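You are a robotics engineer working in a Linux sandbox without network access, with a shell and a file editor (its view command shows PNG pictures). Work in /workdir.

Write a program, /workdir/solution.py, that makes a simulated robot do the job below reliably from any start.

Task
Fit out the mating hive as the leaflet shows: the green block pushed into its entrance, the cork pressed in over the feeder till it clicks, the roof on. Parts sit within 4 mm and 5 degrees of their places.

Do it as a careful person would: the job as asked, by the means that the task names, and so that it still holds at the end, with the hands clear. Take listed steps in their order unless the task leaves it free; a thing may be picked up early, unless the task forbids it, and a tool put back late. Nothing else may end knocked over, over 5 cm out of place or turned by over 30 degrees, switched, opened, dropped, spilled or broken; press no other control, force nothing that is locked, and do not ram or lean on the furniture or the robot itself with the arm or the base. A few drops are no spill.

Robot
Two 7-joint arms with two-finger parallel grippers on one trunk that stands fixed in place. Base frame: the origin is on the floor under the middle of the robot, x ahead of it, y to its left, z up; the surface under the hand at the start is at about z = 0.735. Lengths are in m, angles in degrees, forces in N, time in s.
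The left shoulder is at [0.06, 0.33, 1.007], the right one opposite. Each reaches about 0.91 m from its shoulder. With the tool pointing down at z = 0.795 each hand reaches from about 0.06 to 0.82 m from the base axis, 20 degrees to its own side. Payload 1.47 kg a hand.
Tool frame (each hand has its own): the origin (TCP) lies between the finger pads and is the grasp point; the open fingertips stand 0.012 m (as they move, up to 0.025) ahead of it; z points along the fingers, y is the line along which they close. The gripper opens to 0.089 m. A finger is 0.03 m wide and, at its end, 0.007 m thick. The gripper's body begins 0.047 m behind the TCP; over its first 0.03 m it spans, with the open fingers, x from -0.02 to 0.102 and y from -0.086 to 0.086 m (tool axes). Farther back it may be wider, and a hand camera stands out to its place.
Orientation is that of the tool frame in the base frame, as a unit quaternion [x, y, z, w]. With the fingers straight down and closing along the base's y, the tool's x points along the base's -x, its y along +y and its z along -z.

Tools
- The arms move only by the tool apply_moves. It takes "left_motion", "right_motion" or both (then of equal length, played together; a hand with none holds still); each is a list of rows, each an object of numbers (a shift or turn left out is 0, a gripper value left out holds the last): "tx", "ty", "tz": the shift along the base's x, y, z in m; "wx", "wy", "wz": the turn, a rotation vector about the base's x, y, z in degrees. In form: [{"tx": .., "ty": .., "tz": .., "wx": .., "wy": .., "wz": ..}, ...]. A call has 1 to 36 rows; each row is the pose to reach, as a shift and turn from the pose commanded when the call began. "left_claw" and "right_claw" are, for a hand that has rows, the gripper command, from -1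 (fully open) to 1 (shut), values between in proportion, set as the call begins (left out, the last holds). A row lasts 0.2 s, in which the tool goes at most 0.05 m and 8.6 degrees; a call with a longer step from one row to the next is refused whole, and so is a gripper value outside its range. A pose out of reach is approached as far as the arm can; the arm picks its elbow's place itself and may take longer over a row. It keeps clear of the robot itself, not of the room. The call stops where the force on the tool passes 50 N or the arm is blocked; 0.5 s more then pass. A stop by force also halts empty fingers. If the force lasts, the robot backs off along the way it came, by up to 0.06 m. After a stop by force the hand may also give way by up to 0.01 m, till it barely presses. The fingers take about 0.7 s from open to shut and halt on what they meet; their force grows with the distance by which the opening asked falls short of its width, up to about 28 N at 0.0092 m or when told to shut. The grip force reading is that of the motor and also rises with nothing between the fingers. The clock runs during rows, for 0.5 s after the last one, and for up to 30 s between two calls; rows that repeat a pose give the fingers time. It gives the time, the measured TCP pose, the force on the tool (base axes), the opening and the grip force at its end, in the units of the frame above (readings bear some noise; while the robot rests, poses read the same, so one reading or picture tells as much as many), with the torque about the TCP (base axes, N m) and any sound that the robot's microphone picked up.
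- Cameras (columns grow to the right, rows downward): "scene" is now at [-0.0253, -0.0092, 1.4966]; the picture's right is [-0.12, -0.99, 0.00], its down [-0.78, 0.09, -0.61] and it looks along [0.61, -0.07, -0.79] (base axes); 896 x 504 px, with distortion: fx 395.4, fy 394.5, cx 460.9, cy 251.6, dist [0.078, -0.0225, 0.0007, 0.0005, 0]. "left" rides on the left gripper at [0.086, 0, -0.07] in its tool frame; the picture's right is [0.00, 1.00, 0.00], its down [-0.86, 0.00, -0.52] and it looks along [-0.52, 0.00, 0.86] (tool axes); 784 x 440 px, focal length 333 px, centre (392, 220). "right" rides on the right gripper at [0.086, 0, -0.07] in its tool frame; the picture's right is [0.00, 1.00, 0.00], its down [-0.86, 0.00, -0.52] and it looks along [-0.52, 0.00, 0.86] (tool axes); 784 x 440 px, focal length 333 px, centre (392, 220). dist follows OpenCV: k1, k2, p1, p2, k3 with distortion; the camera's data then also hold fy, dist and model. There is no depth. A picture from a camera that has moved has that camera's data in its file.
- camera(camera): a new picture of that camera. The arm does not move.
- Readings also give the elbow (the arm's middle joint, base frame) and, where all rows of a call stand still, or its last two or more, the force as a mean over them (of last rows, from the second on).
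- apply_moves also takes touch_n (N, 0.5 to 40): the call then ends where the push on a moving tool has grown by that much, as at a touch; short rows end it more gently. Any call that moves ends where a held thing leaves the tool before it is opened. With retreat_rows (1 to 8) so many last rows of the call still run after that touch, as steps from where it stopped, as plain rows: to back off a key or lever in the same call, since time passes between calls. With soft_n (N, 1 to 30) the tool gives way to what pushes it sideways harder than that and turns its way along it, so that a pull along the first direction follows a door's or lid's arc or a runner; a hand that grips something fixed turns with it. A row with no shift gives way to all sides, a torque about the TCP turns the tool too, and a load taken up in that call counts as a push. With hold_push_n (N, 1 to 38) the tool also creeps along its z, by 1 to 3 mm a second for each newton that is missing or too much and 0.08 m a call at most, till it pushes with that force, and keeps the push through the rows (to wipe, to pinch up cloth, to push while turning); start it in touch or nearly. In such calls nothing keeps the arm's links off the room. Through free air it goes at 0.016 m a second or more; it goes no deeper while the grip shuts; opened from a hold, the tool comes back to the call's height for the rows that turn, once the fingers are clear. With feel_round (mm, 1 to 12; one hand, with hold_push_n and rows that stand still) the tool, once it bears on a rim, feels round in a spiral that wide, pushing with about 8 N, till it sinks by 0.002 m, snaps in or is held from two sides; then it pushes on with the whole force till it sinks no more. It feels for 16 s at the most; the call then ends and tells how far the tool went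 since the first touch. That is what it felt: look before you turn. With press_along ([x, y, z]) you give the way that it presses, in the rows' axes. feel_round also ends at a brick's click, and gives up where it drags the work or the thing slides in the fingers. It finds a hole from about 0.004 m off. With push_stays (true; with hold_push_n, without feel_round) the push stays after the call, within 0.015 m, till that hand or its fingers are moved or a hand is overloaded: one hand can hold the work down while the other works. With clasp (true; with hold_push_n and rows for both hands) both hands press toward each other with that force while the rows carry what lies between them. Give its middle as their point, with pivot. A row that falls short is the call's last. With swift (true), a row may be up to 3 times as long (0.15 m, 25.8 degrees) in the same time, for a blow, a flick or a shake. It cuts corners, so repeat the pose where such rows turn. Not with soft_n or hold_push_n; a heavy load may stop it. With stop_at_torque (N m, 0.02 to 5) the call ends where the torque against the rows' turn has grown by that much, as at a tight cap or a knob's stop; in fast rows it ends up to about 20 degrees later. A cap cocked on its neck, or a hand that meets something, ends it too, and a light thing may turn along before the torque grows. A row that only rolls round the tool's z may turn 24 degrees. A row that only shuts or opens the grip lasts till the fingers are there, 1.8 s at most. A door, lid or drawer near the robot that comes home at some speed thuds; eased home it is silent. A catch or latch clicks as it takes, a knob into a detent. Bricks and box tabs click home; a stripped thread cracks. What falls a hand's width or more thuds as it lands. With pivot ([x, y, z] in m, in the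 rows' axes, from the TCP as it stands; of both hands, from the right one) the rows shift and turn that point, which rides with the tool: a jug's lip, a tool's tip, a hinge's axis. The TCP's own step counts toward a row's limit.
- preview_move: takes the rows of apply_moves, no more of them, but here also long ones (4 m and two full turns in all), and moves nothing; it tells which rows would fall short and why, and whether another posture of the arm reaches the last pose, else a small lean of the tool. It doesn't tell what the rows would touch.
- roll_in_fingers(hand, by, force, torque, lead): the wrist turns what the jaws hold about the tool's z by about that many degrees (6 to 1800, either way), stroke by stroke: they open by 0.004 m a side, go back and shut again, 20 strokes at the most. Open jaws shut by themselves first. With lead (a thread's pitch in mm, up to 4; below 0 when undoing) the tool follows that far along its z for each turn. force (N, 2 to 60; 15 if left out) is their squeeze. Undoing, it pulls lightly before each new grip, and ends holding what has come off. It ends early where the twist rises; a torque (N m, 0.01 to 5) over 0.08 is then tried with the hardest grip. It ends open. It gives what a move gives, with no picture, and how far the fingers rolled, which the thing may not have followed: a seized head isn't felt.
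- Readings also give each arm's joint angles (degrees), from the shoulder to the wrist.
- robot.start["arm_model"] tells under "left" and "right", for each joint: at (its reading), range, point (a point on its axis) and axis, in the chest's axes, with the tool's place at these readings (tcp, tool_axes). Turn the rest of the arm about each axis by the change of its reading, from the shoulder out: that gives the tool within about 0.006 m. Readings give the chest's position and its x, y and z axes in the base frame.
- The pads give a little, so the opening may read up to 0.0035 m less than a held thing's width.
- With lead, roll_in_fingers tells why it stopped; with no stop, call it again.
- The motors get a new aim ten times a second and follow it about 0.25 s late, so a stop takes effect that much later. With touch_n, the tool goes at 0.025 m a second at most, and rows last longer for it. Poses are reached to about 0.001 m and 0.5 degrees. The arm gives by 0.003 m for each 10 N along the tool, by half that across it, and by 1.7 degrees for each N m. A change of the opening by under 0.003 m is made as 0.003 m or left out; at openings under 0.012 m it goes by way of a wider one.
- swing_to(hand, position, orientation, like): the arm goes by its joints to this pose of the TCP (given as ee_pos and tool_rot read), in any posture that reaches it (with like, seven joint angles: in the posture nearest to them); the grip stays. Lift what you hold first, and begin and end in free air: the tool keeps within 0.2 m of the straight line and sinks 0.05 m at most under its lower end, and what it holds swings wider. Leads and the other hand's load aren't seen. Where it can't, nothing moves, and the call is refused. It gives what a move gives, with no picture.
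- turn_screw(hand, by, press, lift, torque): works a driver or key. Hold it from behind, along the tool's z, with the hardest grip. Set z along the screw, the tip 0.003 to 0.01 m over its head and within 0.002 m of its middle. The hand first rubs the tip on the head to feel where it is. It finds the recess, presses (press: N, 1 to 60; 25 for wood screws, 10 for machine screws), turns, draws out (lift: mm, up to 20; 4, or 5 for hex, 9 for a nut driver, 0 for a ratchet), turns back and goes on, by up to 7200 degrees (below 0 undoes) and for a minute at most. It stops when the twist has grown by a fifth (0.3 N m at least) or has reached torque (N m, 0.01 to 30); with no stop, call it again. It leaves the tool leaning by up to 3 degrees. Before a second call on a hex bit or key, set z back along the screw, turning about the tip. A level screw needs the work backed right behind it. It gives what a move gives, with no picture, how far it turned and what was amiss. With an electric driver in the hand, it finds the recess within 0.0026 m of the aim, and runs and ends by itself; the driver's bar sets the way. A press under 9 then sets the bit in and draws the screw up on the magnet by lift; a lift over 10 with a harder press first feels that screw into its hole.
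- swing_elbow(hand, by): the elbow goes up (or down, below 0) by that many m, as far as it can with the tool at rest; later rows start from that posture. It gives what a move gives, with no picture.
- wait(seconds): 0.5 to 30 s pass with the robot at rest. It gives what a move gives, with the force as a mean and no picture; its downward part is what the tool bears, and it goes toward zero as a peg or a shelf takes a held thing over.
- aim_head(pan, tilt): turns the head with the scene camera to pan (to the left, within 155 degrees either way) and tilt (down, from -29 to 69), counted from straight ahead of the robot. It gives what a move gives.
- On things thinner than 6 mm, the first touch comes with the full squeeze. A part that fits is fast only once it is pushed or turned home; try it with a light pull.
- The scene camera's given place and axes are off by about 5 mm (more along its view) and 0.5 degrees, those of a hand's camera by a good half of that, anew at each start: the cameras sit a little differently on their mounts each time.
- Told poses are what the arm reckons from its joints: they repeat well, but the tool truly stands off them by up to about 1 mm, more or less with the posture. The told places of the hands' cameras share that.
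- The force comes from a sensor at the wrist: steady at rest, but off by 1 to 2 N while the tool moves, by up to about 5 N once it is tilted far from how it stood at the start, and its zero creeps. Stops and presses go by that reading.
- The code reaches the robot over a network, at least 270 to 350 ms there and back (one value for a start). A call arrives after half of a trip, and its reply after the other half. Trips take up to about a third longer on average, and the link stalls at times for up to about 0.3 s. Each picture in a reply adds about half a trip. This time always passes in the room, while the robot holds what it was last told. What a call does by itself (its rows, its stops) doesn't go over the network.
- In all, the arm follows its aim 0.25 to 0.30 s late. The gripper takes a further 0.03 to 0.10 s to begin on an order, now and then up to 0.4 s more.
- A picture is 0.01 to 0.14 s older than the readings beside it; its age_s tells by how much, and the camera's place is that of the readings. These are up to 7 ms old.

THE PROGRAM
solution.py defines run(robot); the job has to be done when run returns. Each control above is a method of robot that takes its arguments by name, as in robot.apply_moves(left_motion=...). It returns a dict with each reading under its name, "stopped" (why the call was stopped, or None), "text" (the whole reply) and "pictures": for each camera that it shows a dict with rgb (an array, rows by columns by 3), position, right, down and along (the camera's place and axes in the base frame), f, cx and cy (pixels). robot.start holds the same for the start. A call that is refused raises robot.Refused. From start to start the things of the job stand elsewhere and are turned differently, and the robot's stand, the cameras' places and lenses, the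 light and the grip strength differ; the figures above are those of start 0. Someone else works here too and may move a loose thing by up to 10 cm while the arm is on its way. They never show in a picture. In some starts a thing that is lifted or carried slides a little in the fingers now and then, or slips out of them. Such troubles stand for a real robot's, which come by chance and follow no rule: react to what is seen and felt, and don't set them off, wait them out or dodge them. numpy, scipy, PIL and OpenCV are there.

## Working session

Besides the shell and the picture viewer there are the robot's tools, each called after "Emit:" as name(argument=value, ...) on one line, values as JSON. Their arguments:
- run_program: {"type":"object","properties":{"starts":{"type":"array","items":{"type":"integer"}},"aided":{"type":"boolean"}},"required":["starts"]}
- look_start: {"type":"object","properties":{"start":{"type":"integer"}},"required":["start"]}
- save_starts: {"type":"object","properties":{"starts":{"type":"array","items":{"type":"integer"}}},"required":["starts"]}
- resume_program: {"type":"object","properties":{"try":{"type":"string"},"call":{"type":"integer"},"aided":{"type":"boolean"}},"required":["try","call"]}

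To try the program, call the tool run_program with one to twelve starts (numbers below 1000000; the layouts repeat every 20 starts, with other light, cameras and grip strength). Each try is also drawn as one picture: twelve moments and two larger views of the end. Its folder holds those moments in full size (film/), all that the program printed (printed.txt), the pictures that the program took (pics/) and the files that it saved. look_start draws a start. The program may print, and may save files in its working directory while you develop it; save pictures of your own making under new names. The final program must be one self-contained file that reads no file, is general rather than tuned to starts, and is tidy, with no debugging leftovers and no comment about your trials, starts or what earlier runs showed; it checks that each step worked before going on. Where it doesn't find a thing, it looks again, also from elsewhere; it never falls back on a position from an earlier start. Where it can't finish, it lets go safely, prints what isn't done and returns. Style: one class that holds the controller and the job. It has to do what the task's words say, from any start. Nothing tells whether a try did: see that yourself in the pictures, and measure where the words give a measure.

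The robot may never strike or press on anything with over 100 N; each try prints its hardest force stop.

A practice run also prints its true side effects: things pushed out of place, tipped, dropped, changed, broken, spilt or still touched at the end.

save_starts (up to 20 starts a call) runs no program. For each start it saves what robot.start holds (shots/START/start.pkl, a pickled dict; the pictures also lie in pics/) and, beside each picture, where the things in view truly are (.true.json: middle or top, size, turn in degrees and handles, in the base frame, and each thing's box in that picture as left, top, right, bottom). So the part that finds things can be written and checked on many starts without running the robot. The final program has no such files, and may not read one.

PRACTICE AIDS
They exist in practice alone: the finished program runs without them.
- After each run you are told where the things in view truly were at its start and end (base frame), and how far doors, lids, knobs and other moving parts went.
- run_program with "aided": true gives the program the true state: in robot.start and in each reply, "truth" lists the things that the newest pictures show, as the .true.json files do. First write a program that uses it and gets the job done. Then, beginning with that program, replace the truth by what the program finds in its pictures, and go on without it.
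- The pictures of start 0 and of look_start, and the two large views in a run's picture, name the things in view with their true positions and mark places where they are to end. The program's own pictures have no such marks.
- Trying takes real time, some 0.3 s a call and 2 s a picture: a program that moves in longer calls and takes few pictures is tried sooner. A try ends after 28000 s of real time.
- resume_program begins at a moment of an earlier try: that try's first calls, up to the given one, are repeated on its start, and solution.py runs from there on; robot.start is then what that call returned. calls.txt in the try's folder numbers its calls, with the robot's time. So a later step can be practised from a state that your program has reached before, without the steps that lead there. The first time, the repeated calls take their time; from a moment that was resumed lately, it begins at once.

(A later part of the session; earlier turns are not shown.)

```bash
cd /workdir/dev; cat src/30_vision.py src/40_reach.py
```

```text
# ---------------------------------------------------------------- vision

def tint_of(rgb):
    level = np.log((np.clip(rgb, 0, 255) + 12) / (275 - np.clip(rgb, 0, 255)))
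    return np.stack([level[..., 0] - level[..., 1], level[..., 2] - level[..., 1], level.mean(-1)], -1)


def likeness(tint, colour):
    """From 0 to 1: how well a tint suits a colour, given by name or by index."""
    index = list(COLOURS).index(colour) if isinstance(colour, str) else colour
    distance = np.sum(((tint - COLOUR_MEANS[index]) / COLOUR_SPREADS[index]) ** 2, -1)
    return 1 / (1 + (distance / 6) ** 3)


def make_view(picture):
    """A picture as a pinhole view. `hiders` lists the (shape, pose) pairs that ride with the camera."""
    where = np.eye(4)
    axes = np.column_stack([picture["right"], picture["down"], picture["along"]])
    where[:3, :3], where[:3, 3] = Rotation.from_matrix(axes).as_matrix(), 1000 * np.array(picture["position"])
    focal = np.array([picture["f"], picture.get("fy", picture["f"])])
    centre = np.array([picture["cx"], picture["cy"]]) - 0.5
    rgb = np.asarray(picture["rgb"], np.float32)
    if picture.get("dist") is not None:
        lens = np.array([[focal[0], 0, centre[0]], [0, focal[1], centre[1]], [0, 0, 1]])
        rgb = cv2.undistort(rgb, lens, np.array(picture["dist"], float))
    return Record(told=where, pose=where, focal=focal, centre=centre, rgb=cv2.GaussianBlur(rgb, (0, 0), 0.6),
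                  size=np.array(rgb.shape[1::-1]), cast=np.zeros(3), hiders=[])


def project(view, points):
    return points[..., :2] / np.maximum(points[..., 2:], 1) * view.focal + view.centre


def rays_through(view, pixels):
    return np.column_stack([(pixels - view.centre) / view.focal, np.ones(len(pixels))])


def on_level(view, pixels, height):
    """Where the rays through these pixels come down to a height."""
    rays = rays_through(view, pixels) @ view.pose[:3, :3].T
    return view.pose[:3, 3] + rays * (height - view.pose[2, 3]) / np.minimum(rays[:, 2:], -1e-3)


def inside(view, pixels, border=0):
    return np.all((pixels >= border) & (pixels <= view.size - 1 - border), axis=-1)


def sample(view, pixels):
    return cv2.remap(view.rgb, pixels.astype(np.float32), None, cv2.INTER_CUBIC, borderMode=cv2.BORDER_REPLICATE)


def pixel_grid(low, high, step):
    return np.stack(np.meshgrid(*[np.arange(a, b + step / 2, step) for a, b in zip(low, high)]), -1)


def colour_cast(view, table):
    """By how much this camera's tints are off, judged by the wood of the table."""
    pixels = pixel_grid((0, 0), view.size - 1, 4)
    tint = tint_of(sample(view, pixels)).reshape(-1, 3)
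    spots = on_level(view, pixels.reshape(-1, 2), table)
    off = tint[np.all(np.abs(spots[:, :2] - (480, -150)) < (220, 550), axis=1)] - COLOURS["table"][0]
    return np.median(off[np.all(np.abs(off) < (0.22, 0.17, 1.0), axis=1)], axis=0)


def depth_of(view, hiders, pixels):
    """Depth of the nearest of the (shape, pose) pairs at each pixel."""
    rays, to_camera = rays_through(view, pixels), inv(view.pose)
    depths = [cast(shape, to_camera @ where, rays)[0] for shape, where in hiders]
    return np.min(depths + [np.full(len(pixels), np.inf)], axis=0)


def expected_edges(view, shape, in_camera, hiders):
    """The edge points of a shape that should show plainly, with the faces on their two sides."""
    points = carried(in_camera, shape.points)
    index = np.flatnonzero((points[:, 2] > 20) & inside(view, project(view, points), 5))
    pixels, depth = project(view, points[index]), points[index, 2]
    along = unit(project(view, points[index] + 0.1 * shape.tangents[index] @ in_camera[:3, :3].T) - pixels)
    across = along[:, ::-1] * (-1, 1)
    hits = [cast(shape, in_camera, rays_through(view, pixels + step * across)) for step in (-1.5, -0.03, 0.03, 1.5)]
    faces = np.array([face for _, face in hits])
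    colours, normals = np.where(faces < 0, -1, shape.colours[faces]), shape.normals[faces]
    same = (colours[1:] == colours[:-1]) & ((faces[1:] < 0) | (np.sum(normals[1:] * normals[:-1], -1) > 0.6))
    upward = normals @ (view.pose @ in_camera)[2, :3]
    lighter = upward[3] - upward[0]
    plain = (same[0] & same[2] & (faces[1] != faces[2]) & (np.minimum(hits[1][0], hits[2][0]) > depth - 1)
             & ((colours[0] != colours[3]) | (np.abs(lighter) > 0.5)))
    for step in (-3, 3):
        plain[plain] = depth_of(view, hiders, (pixels + step * across)[plain]) > depth[plain] - 2
    return Record(points=shape.points[index[plain]], pixels=pixels[plain], along=along[plain],
                  across=across[plain], colours=colours[[0, 3]][:, plain], lighter=lighter[plain])


def find_edges(view, shape, in_camera, hiders, reach):
    """Looks up to `reach` pixels across each expected edge for a step between the right colours."""
    edges = expected_edges(view, shape, in_camera, hiders)
    edges.strength = np.zeros(len(edges.pixels))
    if not len(edges.pixels):
        return edges
    steps = np.arange(-reach - 2.5, reach + 2.6, 0.5)
    line = edges.pixels[:, None] + steps[:, None] * edges.across[:, None]
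    rgb = np.mean([sample(view, line + k * edges.along[:, None]) for k in (-1.5, -0.5, 0.5, 1.5)], axis=0)
    tint = tint_of(rgb) - view.cast
    before, after, steps = tint[:, :-8], tint[:, 8:], steps[4:-4]
    slope = norm(rgb[:, 5:-3] - rgb[:, 3:-5] + (rgb[:, 6:-2] - rgb[:, 2:-6]) / 2, axis=2) / 2
    first, second = edges.colours[:, :, None]
    suits = (np.where(first < 0, 1 - 0.7 * likeness(before, second), likeness(before, first))
             * np.where(second < 0, 1 - 0.7 * likeness(after, first), likeness(after, second))
             * ((first != second) | ((after - before)[..., 2] * edges.lighter[:, None] > 0)))
    peak = np.pad((slope[:, 1:-1] >= slope[:, 2:]) & (slope[:, 1:-1] > slope[:, :-2]), ((0, 0), (1, 1)))
    strength = peak * np.clip((slope - 3) / (slope + 12), 0, 1) * suits ** 0.4
    best = np.clip((strength * np.exp(-0.4 * (steps / reach) ** 2)).argmax(1), 1, len(steps) - 2)
    rows = np.arange(len(best))
    left, top, right = (slope[rows, best + k] for k in (-1, 0, 1))
    offset = steps[best] + 0.25 * np.clip((left - right) / (left - 2 * top + right - 1e-9), -1, 1)
    edges.pixels = edges.pixels + offset[:, None] * edges.across
    edges.strength = strength[rows, best]
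    return edges


def unknown(start, spread):
    """A pose to be fitted; `spread` tells how far it may shift along and turn about its own axes."""
    return Record(start=start, pose=start, spread=np.array(spread, float))


def chained(links):
    matrix = np.eye(4)
    for link in links:
        matrix = matrix @ getattr(link, "pose", link)
    return matrix


def edge_errors(unknowns, view, chain, edges):
    """The edges' errors in pixels, and how these change with the unknown poses."""
    points = carried(chained(chain), edges.points)
    errors = np.sum((project(view, points) - edges.pixels) * edges.across, axis=1)
    pull = edges.across * view.focal / points[:, 2:]
    pull = np.column_stack([pull, -np.sum(pull * points[:, :2], axis=1) / points[:, 2]])
    slopes = np.zeros((len(points), 6 * len(unknowns)))
    for (slot, item), (place, link) in product(enumerate(unknowns), enumerate(chain, 1)):
        if link is item:
            local = pull @ chained(chain[:place])[:3, :3]
            lever = carried(chained(chain[place:]), edges.points)
            slopes[:, 6 * slot:6 * slot + 6] = np.hstack([local, np.radians(np.cross(lever, local))])
    return errors, slopes


def adjust(unknowns, sightings, reaches=(8, 4, 2, 2)):
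    """Moves the unknown poses till the models lie on the pictures' edges.

    A sighting is (view, shape, chain, hiders); the product of its chain of poses and unknowns is
    the shape's pose in the camera. Gives, for each, the share and the number of edge points met.
    """
    stiffness = np.concatenate([item.spread for item in unknowns]) ** -2.0
    for reach in reaches:
        found = [find_edges(view, shape, chained(chain), hiders, reach) for view, shape, chain, hiders in sightings]
        for scale in reach * np.array([0.8, 0.5, 0.35, 0.25, 0.25]):
            drift = [inv(item.start) @ item.pose for item in unknowns]
            gradient = stiffness * np.concatenate([np.r_[d[:3, 3], turn_of(d)] for d in drift])
            curvature, met = np.diag(stiffness), []
            for (view, _, chain, _), edges in zip(sightings, found):
                errors, slopes = edge_errors(unknowns, view, chain, edges)
                weights = 2 * edges.strength ** 2 / (1 + (errors / scale) ** 2) ** 2
                curvature += slopes.T @ (slopes * weights[:, None])
                gradient += slopes.T @ (errors * weights)
                met.append((np.abs(errors) < 1) & (edges.strength > 0.15))
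            steps = -np.linalg.solve(curvature, gradient).reshape(-1, 6)
            doubts = np.sqrt(np.diag(inv(curvature))).reshape(-1, 6)
            for item, step, doubt in zip(unknowns, steps, doubts):
                item.pose, item.doubt = item.pose @ pose(step[:3], step[3:]), doubt
    return [Record(share=m.sum() / max(len(m), 1), count=int(m.sum()), expected=len(m)) for m in met]


def colour_match(view, shape, where, hiders):
    """How well the picture has the shape's colours where it should show (0 to 1), and how much of it shows."""
    in_camera = inv(view.pose) @ where
    corners = np.clip(project(view, carried(in_camera, shape.corners)), -view.size / 2, 1.5 * view.size)
    pixels = pixel_grid(corners.min(0), corners.max(0), max(np.ptp(corners, axis=0).max() / 45, 0.5)).reshape(-1, 2)
    depth, face = cast(shape, in_camera, rays_through(view, pixels))
    shows = (face >= 0) & inside(view, pixels) & (depth < depth_of(view, hiders, pixels) + 1)
    if shows.sum() < 10:
        return 0.0, 0.0
    tint = tint_of(sample(view, pixels[None, shows]))[0] - view.cast
    return likeness(tint, shape.colours[face[shows]]).mean(), shows.sum() / np.sum(face >= 0)


def patches(view, colour, hiders):
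    """Middles of the patches of a colour that known things don't account for, the largest first."""
    pixels = pixel_grid((0, 0), view.size - 2, 2)
    mask = likeness(tint_of(sample(view, pixels)) - view.cast, colour) > 0.5
    known = np.zeros(mask.shape, np.uint8)
    known[mask] = np.isfinite(depth_of(view, hiders, pixels[mask]))
    mask = (mask & (cv2.dilate(known, np.ones((3, 3))) == 0)).astype(np.uint8)
    mask = cv2.morphologyEx(mask, cv2.MORPH_OPEN, np.ones((2, 2)))
    _, _, stats, middles = cv2.connectedComponentsWithStats(cv2.morphologyEx(mask, cv2.MORPH_CLOSE, np.ones((5, 5))))
    areas = 4 * stats[1:, cv2.CC_STAT_AREA]
    return [(2 * middles[1 + k], areas[k]) for k in np.argsort(-areas)]


def guesses(view, shape, colour, rest, level, hiders, yaws):
    """Rough poses on a level at which the shape, lying as `rest`, covers patches of its colour."""
    middle, results, tried = carried(rest, shape.middle), [], []
    for pixel, area in patches(view, colour, hiders):
        spot = on_level(view, pixel[None], level + middle[2])[0]
        size = norm(shape.high - shape.low) / 2
        radius = size * view.focal[0] / carried(inv(view.pose), spot)[2]
        if area < 0.02 * radius ** 2 or norm(spot[:2]) > 1100 or any(norm(spot - s) < size / 2 for s in tried):
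            continue
        tried.append(spot)
        step = radius / 15
        window = pixel_grid(pixel - 19 * step, pixel + 19 * step, step)
        field = pixel_grid(pixel - 31 * step, pixel + 31 * step, step)
        tint = tint_of(sample(view, field)) - view.cast
        free = inside(view, field) & np.isinf(depth_of(view, hiders, field.reshape(-1, 2))).reshape(field.shape[:2])
        gains = {c: ((likeness(tint, c) - 0.5) * free).astype(np.float32) for c in set(shape.colours)}
        rays = rays_through(view, window.reshape(-1, 2))
        for yaw in yaws:
            lying = turned(z=yaw) @ pose(-middle)
            face = cast(shape, inv(view.pose) @ pose(spot) @ lying @ rest, rays)[1].reshape(window.shape[:2])
            drawn = np.where(face < 0, -1, shape.colours[face])
            score = sum(cv2.matchTemplate(gain, (drawn == c).astype(np.float32), cv2.TM_CCORR)
                        for c, gain in gains.items())
            _, best, _, corner = cv2.minMaxLoc(score)
            moved = on_level(view, (pixel + (np.array(corner) - 12) * step)[None], spot[2])[0]
            results.append((best, pose(moved) @ lying))
        if len(tried) == 5:
            break
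    chosen = []
    for score, where in sorted(results, key=lambda result: -result[0]):
        if score > 0 and all(np.any(np.greater(apart(where, other), (30, 25))) for other in chosen):
            chosen.append(where)
    return chosen[:4]


def match(view, shape, start, hiders, spread=(30, 30, 0.5, 0.08, 0.08, 10), reaches=(10, 6, 3, 2)):
    """Fits a shape from a rough pose, by default as it stands, and rates how well the picture bears it out."""
    where = unknown(start, spread)
    result = adjust([where], [(view, shape, [inv(view.pose), where], hiders)], reaches)[0]
    result.pose, result.doubt = where.pose, where.doubt
    result.colour, result.shown = colour_match(view, shape, result.pose, hiders)
    return result


def best_of(results):
    return max(results, key=lambda r: r.share * r.colour * r.shown ** 0.3, default=None)


# ---------------------------------------------------------------- the hand and its grips

TABLE = 735
OPEN = 88.8
SHOULDERS = {"left": np.array([60.0, 330, 1007]), "right": np.array([60.0, -330, 1007])}
CAMERA = shifted(86.3, 0, -70.1) @ turned(y=-31.17) @ turned(z=90)
DOWN = turned(y=180)
RACK_PLACES = {"excluder": shifted(109, 0, 113),
               **{f"frame {k}": shifted(x, 0, 114) for k, x in enumerate(RACK_NOTCHES, 1)}}


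def raised(where, height):
    return shifted(z=height) @ where


def spun(where, angle):
    """A pose turned about the vertical through its own origin."""
    return pose(where[:3, 3], (0, 0, angle)) @ pose(-where[:3, 3]) @ where


def near(a, b, distance, angle):
    return bool(np.all(np.less(apart(a, b), (distance, angle))))


def between(a, b, share):
    middle = a @ pose(turn=share * turn_of(inv(a) @ b))
    middle[:3, 3] = a[:3, 3] + share * (b[:3, 3] - a[:3, 3])
    return middle


def heading(tool):
    """The way along the table in which the hand camera looks."""
    return np.degrees(np.arctan2(-tool[0, 1], tool[1, 1]))


def lean(tool):
    return np.degrees(np.arccos(np.clip(-tool[2, 2], -1, 1)))


def bearing(side, tool):
    way = tool[:3, 3] - SHOULDERS[side]
    return np.degrees(np.arctan2(way[1], way[0]))


def twist(side, tool):
    """How far the wrist is rolled from the middle of its range."""
    return (heading(tool) - bearing(side, tool)) % 360 - 180


def stretch(side, tool):
    """The distance from the shoulder to the joint that bends the wrist; 649 is the straight arm."""
    way = carried(inv(tool), SHOULDERS[side])
    return np.hypot(way[2] + 247, norm(way[:2]) - 76)


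def strain(side, tool):
    """How awkward a pose is for an arm; infinite where it is out of reach."""
    span, roll = stretch(side, tool), abs(twist(side, tool))
    if not 150 < span < 634 or roll > 168 or lean(tool) > 52:
        return np.inf
    return (max(span - 590, 0) / 25) ** 2 + (max(220 - span, 0) / 35) ** 2 + (roll / 150) ** 6


@cache
def finger_shape(opening):
    return make_shape(finger_solids(opening), 5.0)


@cache
def wrist_points():
    return make_shape(wrist_solids(), 9.0).points


def grips(point, across, width, opening, tilts=(0,), cost=0.0):
    """Grips from above that shut along the direction `across` on a point 10 behind the fingertips."""
    return [Record(tool=pose(point) @ turned(z=across + flip) @ DOWN @ turned(y=tilt) @ shifted(z=10 - fingertip(width)),
                   width=width, opening=opening, cost=cost + (tilt / (30 if tilt > 0 else 20)) ** 2)
            for flip in (-90, 90) for tilt in tilts]


def wall_grips():
    tilts = (0, 15, 30, -15)
    found = [grips((x, 60 * side, RIM - 22), 90, 16, 40, tilts, abs(x) / 100)
             for side in (-1, 1) for x in (-65, -30, 0, 30)]
    return sum(found + [grips((108 * side, 0, RIM - 22), 0, 12, 40, tilts, 1) for side in (-1, 1)], [])


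def block_grips():
    by_ends = [grips((0, y, z), 0, 58, opening, (0, -8, -12, -16, -22, 15, 30), (z - 15) / 6 + (80 - opening) / 20)
               for y in (-8, -17, -20) for z in (15, 19) for opening in (80, 68)]
    return sum(by_ends + [grips((0, 0, z), 90, 38, 50, (0, 15, 30), 1 + (z - 13) / 6) for z in (13, 18)], [])


def frame_grips():
    return sum([grips((0, y, 2 + tilt / 12), 0, 16, 28, [tilt], abs(y) / 15)
                for y in (0, -20, 20) for tilt in (0, 15, 30, 40)], [])


def cork_grips():
    return sum([grips((0, 0, 18.5 + tilt / 5), across, 30, 44, [tilt])
                for across in range(0, 180, 20) for tilt in (0, 15, 30)], [])


def make_things():
    """All things by name, the parts in the leaflet's order.

    `seats` are a part's right poses in the hive and `turns` the yaws at which it looks the same.
    A thing that sits in another has that as its `base`, and its pose there as its `place`.
    `aside` is how far the hand has to move sideways to see past the part.
    """
    def thing(name, solids, spacing, colour, handles=(), seat=None, turns=(0,), aside=0):
        return Record(name=name, solids=solids, shape=make_shape(solids, spacing), colour=colour, grips=handles,
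                      turns=turns, seats=[pose(seat, (0, 0, turn)) for turn in turns] if seat else [],
                      aside=aside, pose=None, base=None, place=None)

    things = {item.name: item for item in [
        thing("hive", hive_solids(), 4, "blue", wall_grips()),
        thing("rack", rack_solids(), 6, "pine"),
        thing("leaflet", leaflet_solids(), 8, "white"),
        thing("block", block_solids(), 2, "green", block_grips(), (ENTRANCE_X, -71.2, FLOOR)),
        thing("excluder", excluder_solids(), 2, "steel", grips((0, 0, -12), 0, 4, 22, (0, 10, 18, 30)),
              (RAILS_X, 0, FLOOR + 103), (0, 180)),
        thing("feeder", feeder_solids(), 3, "red", grips((0, 0, 88), 90, 10, 34, (0, 8)),
              (FEEDER_X, 0, FLOOR), (0, 180)),
        *[thing(f"frame {k}", frame_solids(), 2.5, "pine", frame_grips(), (x, 0, 116), (0, 180))
          for k, x in enumerate(HIVE_NOTCHES, 1)],
        thing("board", board_solids(), 3, "pine", grips((0, 0, 19), 90, 18, 40) + grips((0, 0, 22), 90, 18, 40, [15]),
              (0, 0, LEDGE), aside=90),
        thing("cork", cork_solids(), 2, "cork", cork_grips(), (HOLE_X, 0, LEDGE), range(0, 360, 20)),
        thing("roof", roof_solids(), 5, "felt",
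              grips((0, 0, 75), 90, 18, 44) + grips((0, 0, 78), 90, 18, 44, (-15, 15)),
              (0, 0, RIM - 14), (0, 180), aside=130)]}
    for name, place in RACK_PLACES.items():
        things[name].base, things[name].place = things["rack"], place
    return things
```

```bash
cd /workdir/dev; sed -n 1,420p src/50_job.py
```

```text
# ---------------------------------------------------------------- the job

Setback = RuntimeError
# Rounds of views straight down: the camera's x, its way out from the middle of the table, and its heading.
OVERVIEWS = ([(470, 265, 0), (580, 265, -20)], [(500, 0, -20), (680, 150, -10)], [(380, 480, 20), (600, 480, 10)])
FEELING = ((0, 0), (0, 0), (0, 1.2), (0, -1.2), (1.2, 0), (-1.2, 0))


class HiveFitter:
    """Controls both arms and works through the leaflet."""

    def __init__(self, robot):
        self.robot = robot
        self.things = make_things()
        self.parts = [thing for thing in self.things.values() if thing.seats]
        self.hive, self.rack, self.leaflet = (self.things[name] for name in ("hive", "rack", "leaflet"))
        self.hands = [Record(side=side, out=out, offset=np.zeros(3), mount=np.eye(4), holds=None)
                      for side, out in (("left", 1), ("right", -1))]
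        self.casts = {}
        self.ground = None
        self.take_in(robot.start)
        for hand in self.hands:
            hand.aim = hand.pose

    # ---- readings and motion

    def take_in(self, reply):
        """Notes a reply's readings. A hand's `offset` brings them in line with its camera's pose."""
        self.reply = reply
        for hand in self.hands:
            hand.told = 1000 * np.array(reply[f"{hand.side}_ee_pos"])
            hand.opening = 1000 * reply[f"{hand.side}_grip_width"]
            hand.force = np.array(reply[f"{hand.side}_contact_force"])
            hand.pose = pose(hand.told + hand.offset,
                             Rotation.from_quat(reply[f"{hand.side}_tool_rot"]).as_rotvec(degrees=True))
        self.follow()

    def follow(self):
        """Lets held things go with their hand, and the others with what they sit in."""
        for hand in self.hands:
            if hand.holds:
                hand.holds.pose = hand.pose @ inv(hand.grasp)
        for thing in self.parts:
            if thing.base:
                thing.pose = None if thing.base.pose is None else thing.base.pose @ thing.place

    def other(self, hand):
        return self.hands[hand is self.hands[0]]

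    def holder(self, thing):
        return next((hand for hand in self.hands if hand.holds is thing), None)

    def move(self, hand, path, opening=None, step=40.0, pause=0, **options):
        """Takes the tool through a list of poses. Tells whether it got to the last one."""
        start = pose(hand.offset) @ hand.aim
        poses = [start] * pause
        for a, b in zip([start] + path, path):
            distance, angle = apart(a, b)
            count = max(1, int(np.ceil(max(distance / step, angle / 8))))
            poses += [between(a, b, k / count) for k in range(1, count + 1)]
        if opening is not None:
            options[f"{hand.side}_claw"] = float(np.clip(1 - 2 * opening / OPEN, -1, 1))
        arrived = True
        while poses and arrived:
            count = next((k for k, p in enumerate(poses) if k == 36 or apart(start, p)[1] > 170), len(poses))
            rows = [np.r_[(p - start)[:3, 3] / 1000, turn_of(p @ inv(start))].tolist() for p in poses[:count]]
            options[f"{hand.side}_motion"] = [dict(zip(("tx", "ty", "tz", "wx", "wy", "wz"), row)) for row in rows]
            self.take_in(self.robot.apply_moves(**options))
            end, poses = poses[count - 1], poses[count:]
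            arrived = not self.reply["stopped"] and near(hand.pose, end, 5 + norm(hand.force), 3 + norm(hand.force) / 8)
            if self.reply["stopped"] and "touch_n" in options:
                way = (end - start)[:3, 3]
                end = between(start, end, (hand.pose - start)[:3, 3] @ way / (way @ way + 1e-9))
            elif not arrived:
                end = hand.pose
            start, hand.aim = end, pose(-hand.offset) @ end
            self.check_grip(hand)
        return arrived

    def nudge(self, hand, way, **options):
        """Shifts the tool from where it was last told to be."""
        return self.move(hand, [pose(hand.offset + way) @ hand.aim], **options)

    def set_fingers(self, hand, opening):
        self.move(hand, [], opening, pause=1)

    def sink(self, hand, goal, touch=4.0, step=5.0):
        """Goes gently to a pose. Tells whether it got there without touching anything."""
        return self.move(hand, [goal], step=step, touch_n=touch)

    def swing(self, hand, goal):
        """Goes to a pose by the joints, ending with the elbow up."""
        like = [-hand.out * bearing(hand.side, goal), 0, 0, 110, 0, 70, hand.out * twist(hand.side, goal)]
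        try:
            self.take_in(self.robot.swing_to(
                hand=hand.side, position=((goal[:3, 3] - hand.offset) / 1000).tolist(),
                orientation=Rotation.from_matrix(goal[:3, :3]).as_quat().tolist(), like=list(map(float, like))))
        except self.robot.Refused:
            return False
        hand.aim = pose(-hand.offset) @ hand.pose
        return near(hand.pose, goal, 8, 4)

    def cruising(self, tool, load=None, grasp=None):
        """The same pose, high enough for the hand and its load to pass over everything."""
        tops = [carried(t.pose, t.shape.corners)[:, 2].max() for t in self.obstacles(load, self.leaflet)]
        low = tool[2, 3] - 28
        if load:
            low = min(low, carried(tool @ inv(grasp), load.shape.corners)[:, 2].min())
        return raised(tool, max(0, max(tops + [TABLE + RIM]) + 15 - low))

    def above(self, hand, tool):
        return self.cruising(tool, hand.holds, hand.holds and hand.grasp)

    def rise(self, hand):
        goal = self.above(hand, pose(hand.offset) @ hand.aim)
        if goal[2, 3] > hand.pose[2, 3] + 2:
            self.move(hand, [goal], step=20)

    def travel(self, hand, goal, opening=None):
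        """Rises, crosses over with the wrist rolling the way that it can, and sinks to the goal."""
        self.rise(hand)
        start, end = self.above(hand, hand.pose), self.above(hand, goal)
        roll = np.diff([twist(hand.side, tool) + bearing(hand.side, tool) for tool in (start, end)])[0]
        path = []
        for share in np.linspace(0, 1, int(max(apart(start, end)[0] / 36, abs(roll) / 7)) + 2)[1:-1]:
            tool = self.above(hand, spun(between(start, spun(end, -roll), share), roll * share))
            inward = pose(5 * unit((SHOULDERS[hand.side] - tool[:3, 3]) * (1, 1, 0)))
            while stretch(hand.side, tool) > 636:
                tool = inward @ tool
            path.append(tool)
        if not self.move(hand, path + [end], opening):
            if norm(hand.force) > 8:
                raise Setback("the hand met something on its way")
            self.nudge(hand, (0, 0, 60))
            if not (self.swing(hand, raised(end, 50)) and self.move(hand, [end])):
                raise Setback("the arm doesn't get there")
        if end[2, 3] > goal[2, 3] + 0.3 and not self.sink(hand, goal):
            raise Setback("the hand met something on its way down")

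    def park(self, hand):
        """Takes an empty hand out of the way; a loaded one waits low over the table."""
        if hand.holds:
            rest = self.above(hand, pose(SHOULDERS[hand.side] * (0, 1, 0) + (400, 0, TABLE)) @ turned(z=180) @ DOWN)
        else:
            rest = shifted(330, 530 * hand.out, 1080) @ turned(z=180) @ DOWN
        if not near(hand.pose, rest, 20, 20):
            self.travel(hand, rest, None if hand.holds else OPEN)

    def check_grip(self, hand):
        """Notices a thing that has left the fingers."""
        if hand.holds and hand.opening < max(hand.grip.width - 6, 0.6):
            lost, hand.holds = hand.holds, None
            lost.pose = None
            raise Setback(f"the {lost.name} slipped out of the fingers")

    # ---- seeing

    def view_of(self, camera, picture):
        view = make_view(picture)
        if camera not in self.casts:
            self.casts[camera] = colour_cast(view, TABLE)
        view.cast = self.casts[camera]
        for hand in self.hands:
            if hand.side == camera:
                view.pose = view.told @ hand.mount
                hand.pose = view.told @ inv(CAMERA)
                hand.offset = hand.pose[:3, 3] - hand.told
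                view.hiders = [(finger_shape(round(hand.opening)), hand.pose)]
        self.follow()
        return view

    def look(self, camera):
        return self.view_of(camera, self.robot.camera(camera=camera)["pictures"][camera])

    def obstacles(self, *but):
        """The things whose poses are known, without the given ones and what sits in them."""
        return [t for t in self.things.values()
                if t.pose is not None and not any(b is not None and (t is b or t.base is b) for b in but)]

    def hiders(self, view, *but):
        return view.hiders + [(t.shape, t.pose) for t in self.obstacles(*but)]

    def whole(self, thing):
        """The shape of a thing together with the parts that sit in it."""
        inner = [(colour, carried(part.place, corners))
                 for part in self.parts if part.base is thing for colour, corners in part.solids]
        return make_shape(thing.solids + inner, 4) if inner else thing.shape

    def calibrate(self, hand, views):
        """Finds how the camera sits on its hand from the outline of the open fingers."""
        solids = finger_solids(OPEN)
        pads = make_shape([s for k, s in enumerate(solids) if k % 5 < 3], 1.0)
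        links = make_shape([s for k, s in enumerate(solids) if k % 5 >= 3])
        tool = unknown(inv(CAMERA), (3, 3, 3, 0.4, 0.4, 0.4))
        for reaches in ((22, 16), (10, 5), (3, 2)):
            adjust([tool], [(view, pads, [tool], [(links, view.pose @ tool.pose)]) for view in views], reaches)
        hand.mount = inv(tool.pose @ CAMERA)
        for view in views:
            view.pose = view.told @ hand.mount

    def search(self, view, thing):
        """The best match for a thing anywhere on the table in this view, or None."""
        shape, hiders = self.whole(thing), self.hiders(view, thing)
        yaws = range(-120, -50, 10) if thing is self.leaflet else range(0, 360 // len(thing.turns), 10)
        results = [match(view, shape, start, hiders)
                   for start in guesses(view, shape, thing.colour, np.eye(4), TABLE, hiders, yaws)]
        if results and len(thing.turns) == 1 and thing.grips:
            results.append(match(view, shape, best_of(results).pose @ turned(z=180), hiders))
        return best_of([r for r in results if r.share > 0.48 and r.colour > 0.45 and r.shown > 0.1 and r.count > 20])

    def confirm(self, view, thing):
        """The match for a thing close to where it is thought to be, or None."""
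        shape, hiders = self.whole(thing), self.hiders(view, thing)
        result = match(view, shape, thing.pose, hiders, reaches=(6, 3, 2, 2))
        if result.share < 0.7:
            result = best_of([result, match(view, shape, thing.pose, hiders, reaches=(24, 12, 6, 3, 2))])
        return result if result.share * result.colour > 0.25 and result.count > 20 else None

    def put(self, thing, where):
        """Notes a thing's new pose; of those that look the same, the one nearest to the old pose."""
        old = where if thing.pose is None else thing.pose
        thing.pose = min((where @ turned(z=turn) for turn in thing.turns), key=lambda p: apart(p, old)[1])
        if thing.base:
            thing.place = inv(thing.base.pose) @ thing.pose
        self.follow()

    def observe(self, view, thing):
        """Brings a standing thing's pose up to date from a close view."""
        result = self.confirm(view, thing) or self.search(view, thing)
        if not result:
            thing.pose = thing.base = None
            raise Setback(f"the {thing.name} isn't where it was")
        self.put(thing, result.pose)

    def observe_held(self, view, hand):
        """Measures how the part lies between the fingers, where it may have slid."""
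        part, fits = hand.holds, []
        for spread, reaches in (((2, 0.5, 1, 0.3, 0.7, 0.3), (8, 4, 2, 2)), ((8, 0.5, 8, 0.5, 8, 0.5), (30, 16, 8, 4, 2))):
            slide = unknown(np.eye(4), spread)
            chain = [inv(view.pose) @ hand.pose, slide, inv(hand.grasp)]
            fits.append(adjust([slide], [(view, part.shape, chain, self.hiders(view, part))], reaches)[0])
            fits[-1].slide = slide.pose
        chosen = fits[fits[1].share > fits[0].share + 0.12]
        hand.grasp = hand.grasp @ inv(chosen.slide)
        self.follow()
        return fits

    def overview(self, hand, x, out, turn):
        """A view straight down from high above the table."""
        camera = shifted(x, out * hand.out - 75, 1240) @ turned(z=180 + turn * hand.out) @ DOWN @ turned(z=90)
        self.travel(hand, camera @ inv(CAMERA), OPEN)
        return self.look(hand.side)

    def survey(self):
        """Looks over the table, from more places if need be, till the pose of every thing is known."""
        first = self.ground is None
        views = {hand.side: [self.view_of(hand.side, self.robot.start["pictures"][hand.side])] if first else []
                 for hand in self.hands}
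        sought = [t for t in self.things.values() if not t.base and not self.holder(t) and (t.grips or t.pose is None)]
        for viewpoints in OVERVIEWS:
            for hand in self.hands:
                if not hand.holds:
                    self.park(self.other(hand))
                    views[hand.side] += [self.overview(hand, *viewpoint) for viewpoint in viewpoints]
                    if first:
                        self.calibrate(hand, views[hand.side])
            for thing in sorted(sought, key=lambda t: t is self.leaflet):
                self.locate(thing, views["left"] + views["right"])
            sought = [thing for thing in sought if thing.pose is None]
            if not sought:
                break
        if first:
            self.ground = ConvexHull(np.vstack([carried(t.pose, t.shape.corners)[:, :2] for t in self.obstacles()]))

    def locate(self, thing, views):
        """Finds a thing in several views. One that none of them could show keeps its pose."""
        result = None
        if thing.pose is not None:
            result = best_of([r for r in (self.confirm(view, thing) for view in views) if r and r.share > 0.5])
            shown = max(colour_match(view, thing.shape, thing.pose, self.hiders(view, thing))[1] for view in views)
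            if not result and shown < 0.3:
                return
        result = result or best_of([r for r in (self.search(view, thing) for view in views) if r])
        if result:
            self.put(thing, result.pose)
        else:
            thing.pose = None
            self.follow()

    # ---- planning

    @staticmethod
    def spare_room(tool, opening, obstacles):
        """The room that the hand has to spare in this pose; below 0 it is too near something."""
        spare = 8.0
        for points, margin in ((finger_shape(round(opening)).points, 0.8), (wrist_points(), 5)):
            points = carried(tool, points)
            spare = min([spare, points[:, 2].min() - TABLE - margin]
                        + [room(points, t.shape, t.pose, 14) - margin for t in obstacles])
            if spare < 0:
                break
        return spare

    def effort(self, hand, tools, top, opening, obstacles):
        """The cost of working in these tool poses after coming down from `top`; infinite where it can't be done."""
        cost, spare = max(strain(hand.side, tool) for tool in tools + [top]), np.inf
        for tool in tools:
            if cost == np.inf or spare < 0:
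                return np.inf
            spare = min(spare, self.spare_room(tool, opening, obstacles))
        return cost + 2 / (1 + spare) if spare >= 0 else np.inf

    def pick_cost(self, hand, thing, where, grip):
        """The cost of taking a thing at `where`, or of setting it down there."""
        tool = where @ grip.tool
        if strain(hand.side, tool) == np.inf:
            return np.inf
        around = self.obstacles(thing) + [Record(shape=self.whole(thing), pose=where)]
        top = self.cruising(tool, thing, grip.tool)
        return self.effort(hand, [tool, raised(tool, 25)], top, grip.opening, around)

    def seat_cost(self, hand, part, seat, grip):
        where = self.hive.pose @ seat
        before = where @ shifted(y=-22) if part.name == "block" else raised(where, 25)
        if (strain(hand.side, where @ grip.tool) == np.inf
                or self.crowded(part.shape, before, 4, part, self.hive)):
            return np.inf
        top = self.cruising(before @ grip.tool, part, grip.tool)
        return self.effort(hand, [where @ grip.tool, before @ grip.tool], top, grip.width + 5, self.obstacles(part))

    def crowded(self, shape, where, margin, *but):
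        points = carried(where, shape.points)
        return any(room(points, t.shape, t.pose) < margin for t in self.obstacles(*but))

    def on_ground(self, points, margin):
        """Whether the points lie on the part of the table that the things stood on."""
        return np.max(points[:, :2] @ self.ground.equations[:, :2].T + self.ground.equations[:, 2]) < margin

    def picks(self, part, where):
        """The ways to take a part at `where`, the best first."""
        holder = self.holder(part)
        if holder and where is part.pose:
            return [Record(hand=holder, grip=Record(**{**vars(holder.grip), "tool": holder.grasp}), cost=0.0)]
        found = [Record(hand=hand, grip=grip, cost=grip.cost + self.pick_cost(hand, part, where, grip))
                 for hand, grip in product(self.hands, part.grips)]
        return sorted((pick for pick in found if pick.cost < np.inf), key=lambda pick: pick.cost)

    def direct_plan(self, part, picks):
        """The best of the picks with which the part can go into the hive, with its seat; or None."""
        best = None
        for pick, seat in product(picks, part.seats):
            if best and pick.cost > best.cost - 0.5:
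                break
            cost = pick.cost + self.seat_cost(pick.hand, part, seat, pick.grip)
            if cost < (best.cost if best else np.inf):
                best = Record(thing=part, hand=pick.hand, grip=pick.grip, seat=seat, spot=None, cost=cost)
        return best

    def free_spots(self, part):
        """Places to set a part down: empty slots of the rack for what can't stand, else the open table."""
        if part.name in RACK_PLACES:
            slots = [self.rack.pose @ place for name, place in RACK_PLACES.items() if name[:5] == part.name[:5]]
            return [slot @ turned(z=turn) for slot in slots for turn in part.turns
                    if not any(near(slot, t.pose, 15, 181) for t in self.obstacles(part))]
        reach = make_shape([("table", drum(norm((part.shape.high - part.shape.low)[:2]) / 2, (5, 60)))], 10)
        places = [pose((*p, TABLE)) for p in pixel_grid(self.ground.min_bound, self.ground.max_bound, 25).reshape(-1, 2)]
        places = [p for p in places if self.on_ground(carried(p, reach.corners), 20)
                  and not self.crowded(reach, p, 15, part)]
        places.sort(key=lambda p: apart(p, self.hive.pose)[0] + norm(p[:2, 3] - (400, 0)))
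        return [p @ turned(z=yaw) for p in places[:36:3] for yaw in range(0, 360, 45)]

    def parking_plans(self, part, picks):
        """For each free spot, the best of the picks with which the part can be set down there."""
        for spot in self.free_spots(part):
            plans = [Record(thing=part, hand=p.hand, grip=p.grip, spot=spot,
                            cost=p.cost + self.pick_cost(p.hand, part, spot, p.grip)) for p in picks[:20]]
            yield from [plan for plan in sorted(plans, key=lambda plan: plan.cost)[:1] if plan.cost < np.inf]

    def relay_plan(self, part, picks):
        """How to bring a part to a spot from which it can go into the hive, or None."""
        onward = [Record(hand=hand, grip=grip, cost=grip.cost) for hand, grip in product(self.hands, part.grips)]
        onward = [plan for plan in (self.direct_plan(part, [pick]) for pick in onward) if plan]
        options = []
        for plan in self.parking_plans(part, picks) if onward else []:
            plan.cost += min(p.cost + self.pick_cost(p.hand, part, plan.spot, p.grip) for p in onward)
            options += [plan] * (plan.cost < np.inf)
            if len(options) == 10:
                break
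        return min(options, key=lambda plan: plan.cost, default=None)

    def part_plan(self, part):
        picks = self.picks(part, part.pose)
        return self.direct_plan(part, picks) or self.relay_plan(part, picks)

    def room_plan(self, part):
        """The least slide of the hive after which the part can be fitted, or None."""
        here, picks = self.hive.pose, self.picks(self.hive, self.hive.pose)
        moves = product(range(-125, 126, 25), range(-125, 126, 25), (0, 14, -14, 28, -28, 45, -45, 65, -65, 90, -90))
        for x, y, turn in sorted(moves, key=lambda m: np.hypot(m[0] / 45, m[1] / 45) ** 2 + (m[2] / 28) ** 2)[1:]:
            way = [between(here, spun(shifted(x, y) @ here, turn), share) for share in (1, 0.8, 0.6, 0.4, 0.2)]
            if (not self.on_ground(carried(way[0], self.hive.shape.corners), 20)
                    or any(self.crowded(self.hive.shape, p, 8 if p is way[0] else 2, self.hive) for p in way)):
                continue
            pick = next((p for p in picks if all(self.pick_cost(p.hand, self.hive, w, p.grip) < np.inf for w in way)), None)
            if pick and all(self.fits_with_hive_at(part, where) for where in way[:2]):
                return Record(thing=self.hive, hand=pick.hand, grip=pick.grip, spot=way[0], cost=pick.cost)
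        return None

    def fits_with_hive_at(self, part, where):
        here = self.hive.pose
        self.put(self.hive, where)
        plan = self.part_plan(part)
        self.put(self.hive, here)
        return bool(plan)

    def plan(self, part):
        """The next move for a part: into the hive, to a better spot, out of the hand, or of the hive itself."""
        missing = [t.name for t in (self.hive, self.rack, part) if t.pose is None]
        if missing:
            raise Setback(f"the {missing[0]} can't be found")
```

```bash
cd /workdir/dev; sed -n 420,623p src/50_job.py
```

```text
            raise Setback(f"the {missing[0]} can't be found")
        plan = self.part_plan(part)
        if not plan and self.holder(part):
            plan = next(self.parking_plans(part, self.picks(part, part.pose)), None)
        elif not plan:
            plan = self.room_plan(part)
        if not plan:
            raise Setback(f"there is no room to fit the {part.name}")
        return plan

    # ---- handling

    def take(self, hand, thing, grip):
        """Looks at a thing from above, and closes the fingers on it."""
        planned = thing.pose
        self.travel(hand, self.above(hand, raised(planned @ grip.tool, 60)), OPEN)
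        self.observe(self.look(hand.side), thing)
        if len(thing.turns) > 2:
            thing.pose = spun(thing.pose, yaw_of(inv(thing.pose) @ planned))
        if not near(thing.pose, planned, 8, 6):
            raise Setback(f"the {thing.name} has moved")
        goal = thing.pose @ grip.tool
        self.move(hand, [self.above(hand, goal)], grip.opening, step=15, pause=3)
        if not self.sink(hand, goal):
            raise Setback(f"the fingers met something on their way to the {thing.name}")
        self.set_fingers(hand, 0)
        if not max(grip.width - 5, 0.6) < hand.opening < grip.width + 3:
            self.set_fingers(hand, grip.opening)
            raise Setback(f"the fingers missed the {thing.name}")
        off = inv(goal) @ hand.pose
        hand.holds, hand.grip = thing, grip
        hand.grasp = grip.tool @ pose(off[:3, 3] * (1, 0, 1), turn_of(off) * (0, 1, 0))
        thing.base = None

    def let_go(self, hand):
        hand.holds = None
        self.set_fingers(hand, hand.grip.width + 5)
        self.nudge(hand, (0, 0, 30), step=10)
        self.rise(hand)

    def peeking(self, hand, tool):
        """A pose beside this one from which the camera sees past the held part."""
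        part = hand.holds
        sides = [self.above(hand, tool @ shifted(y=way * part.aside)) for way in (-1, 1)]
        return min(sides, key=lambda side: strain(hand.side, side) + norm(side[:2, 3] - SHOULDERS[hand.side][:2]) / 100
                   + 9 * self.crowded(part.shape, side @ inv(hand.grasp), 12, part))

    def line_up(self, hand, base, place):
        """Brings the held part above a place in the hive or the rack, checking both by sight."""
        for _ in range(3):
            goal = self.above(hand, base.pose @ place @ hand.grasp)
            self.travel(hand, self.peeking(hand, goal) if hand.holds.aside else goal)
            view = self.look(hand.side)
            self.observe_held(view, hand)
            self.observe(view, base)
            if near(goal, self.above(hand, base.pose @ place @ hand.grasp), 10, 4):
                return
            if base is self.hive and self.seat_cost(hand, hand.holds, place, self.picks(hand.holds, hand.holds.pose)[0].grip) == np.inf:
                break
        raise Setback(f"the {hand.holds.name} can't be lined up")

    def look_again(self, hand, base):
        """Renews the poses of the held part and its goal from close by, as far as they show."""
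        view = self.look(hand.side)
        self.observe_held(view, hand)
        result = self.confirm(view, base)
        if result and near(result.pose, base.pose, 6, 3):
            self.put(base, result.pose)

    def lower_into(self, hand, base, place):
        """Lowers the held part till it rests in its place, feeling about for the way in."""
        part = hand.holds
        depth = RIM - place[2, 3] - part.shape.low[2]
        for offset in FEELING:
            self.line_up(hand, base, place)
            self.travel(hand, self.above(hand, base.pose @ place @ hand.grasp))
            if part.name.startswith("frame") and self.sink(hand, base.pose @ raised(place, 32) @ hand.grasp):
                self.look_again(hand, base)
            goal = base.pose @ shifted(*offset) @ place @ hand.grasp
            self.move(hand, [raised(goal, hand.pose[2, 3] - goal[2, 3])], step=10)
            touched = not self.sink(hand, raised(goal, -5), 3.5, 3.5)
            if touched and hand.pose[2, 3] - goal[2, 3] < np.clip(depth / 2, 4, 8):
                return self.let_go(hand)
        raise Setback(f"the {part.name} doesn't go into its place")

    def slide_block(self, hand, seat):
        """Sets the block on the landing board and slides its tongue into the entrance."""
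        before = shifted(y=-22) @ seat
        self.line_up(hand, self.hive, seat)
        self.travel(hand, self.hive.pose @ raised(before, 6) @ hand.grasp)
        self.look_again(hand, self.hive)
        self.move(hand, [self.hive.pose @ raised(before, 4) @ hand.grasp], step=3)
        if self.sink(hand, self.hive.pose @ raised(before, -4) @ hand.grasp, 2, 1.2):
            raise Setback("the block doesn't come to rest on the landing board")
        self.nudge(hand, 26 * self.hive.pose[:3, 1] - (0, 0, 0.3), step=2)
        self.let_go(hand)

    def press_cork(self, seat):
        """Presses the cork down with shut fingers till it clicks."""
        top = self.hive.pose @ seat @ shifted(z=24)
        tools = [top @ turned(z=yaw) @ DOWN @ turned(y=tilt) @ shifted(x=12 * np.sign(tilt), z=-fingertip(0))
                 for yaw in range(0, 360, 30) for tilt in (0, 12, 24)]
        hand, tool = min(product(self.hands, tools), key=lambda option: lean(option[1]) / 6 + self.effort(
            option[0], [raised(option[1], 6)], raised(option[1], 60), 0, self.obstacles()))
        self.park(self.other(hand))
        self.travel(hand, raised(tool, 25), 0)
        if self.sink(hand, raised(tool, -6), 3, 2):
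            raise Setback("the cork isn't in the hole")
        rest, clicked = self.reply[f"{hand.side}_contact_force"], False
        while not clicked and norm(hand.force - rest) < 43 and hand.pose[2, 3] > tool[2, 3] - 12:
            pressing = self.nudge(hand, (0, 0, -2 if norm(hand.force - rest) > 32 else -4), step=2)
            clicked = bool(self.reply.get("heard"))
            if not pressing:
                break
        self.nudge(hand, (0, 0, 50), step=8)
        self.rise(hand)
        return hand, clicked

    def inspect(self, hand, part):
        """Looks at a part that has been let go in the hive, and gives its pose there."""
        self.travel(hand, raised(hand.pose, 25), OPEN)
        view = self.look(hand.side)
        before, hive = self.hive.pose, self.confirm(view, self.hive)
        if hive:
            self.put(self.hive, hive.pose)
        shape, hiders = part.shape, self.hiders(view, part)
        results = [match(view, shape, start, hiders, spread, reaches)
                   for start in (part.pose, self.hive.pose @ inv(before) @ part.pose)
                   for spread, reaches in (((1.5, 1.5, 1, 0.7, 0.7, 1), (6, 3, 2)), ((8, 8, 5, 4, 4, 5), (20, 10, 5, 2)))]
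        result = max(results, key=lambda r: r.share - 0.08 * (r is results[1] or r is results[3]))
        if result.share < 0.35:
            part.pose = None
            raise Setback(f"the {part.name} didn't stay in the hive")
        part.pose = result.pose
        return inv(self.hive.pose) @ part.pose

    def fit(self, hand, seat):
        """Puts the held part into its seat and checks that it sits there."""
        part, board = hand.holds, self.things["board"]
        if part.name == "block":
            self.slide_block(hand, seat)
        else:
            if part.name == "cork":
                seat = board.place @ inv(board.seats[0]) @ seat
            self.lower_into(hand, self.hive, seat)
        if part.name == "cork":
            hand, clicked = self.press_cork(seat)
        place = self.inspect(hand, part)
        if not near(place, seat, 3.5, 4):
            raise Setback(f"the {part.name} doesn't sit right")
        part.base, part.place = self.hive, place

    def set_down(self, hand, spot):
        """Sets the held part down on the table or in the rack, or slides the held hive."""
        thing = hand.holds
        if thing is self.hive:
            self.move(hand, [spot @ hand.grasp], step=8)
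            self.let_go(hand)
            self.travel(hand, raised(hand.pose, 30), OPEN)
            self.observe(self.look(hand.side), thing)
        elif thing.name in RACK_PLACES:
            self.lower_into(hand, self.rack, inv(self.rack.pose) @ spot)
            thing.base, thing.place = self.rack, inv(self.rack.pose) @ spot
        else:
            self.travel(hand, self.above(hand, spot @ hand.grasp))
            self.observe_held(self.look(hand.side), hand)
            self.travel(hand, self.above(hand, spot @ hand.grasp))
            self.sink(hand, raised(spot @ hand.grasp, -4), 3)
            if not near(thing.pose, spot, 6, 5):
                raise Setback(f"the {thing.name} can't be set down there")
            self.let_go(hand)
            thing.pose = spot

    def install(self, part):
        """Works on a part till it is fitted; after a setback it looks over the table and plans anew."""
        setbacks = 0
        while part.base is not self.hive:
            plan = None
            try:
                if setbacks:
                    self.survey()
                plan = self.plan(part)
                self.park(self.other(plan.hand))
                if not plan.hand.holds:
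                    self.take(plan.hand, plan.thing, plan.grip)
                if plan.spot is None:
                    self.fit(plan.hand, plan.seat)
                else:
                    self.set_down(plan.hand, plan.spot)
            except Setback:
                setbacks += 1
                if setbacks == 4:
                    raise

    def run(self):
        self.survey()
        for part in self.parts:
            self.install(part)
        for hand in self.hands:
            self.park(hand)


def run(robot):
    HiveFitter(robot).run()
```

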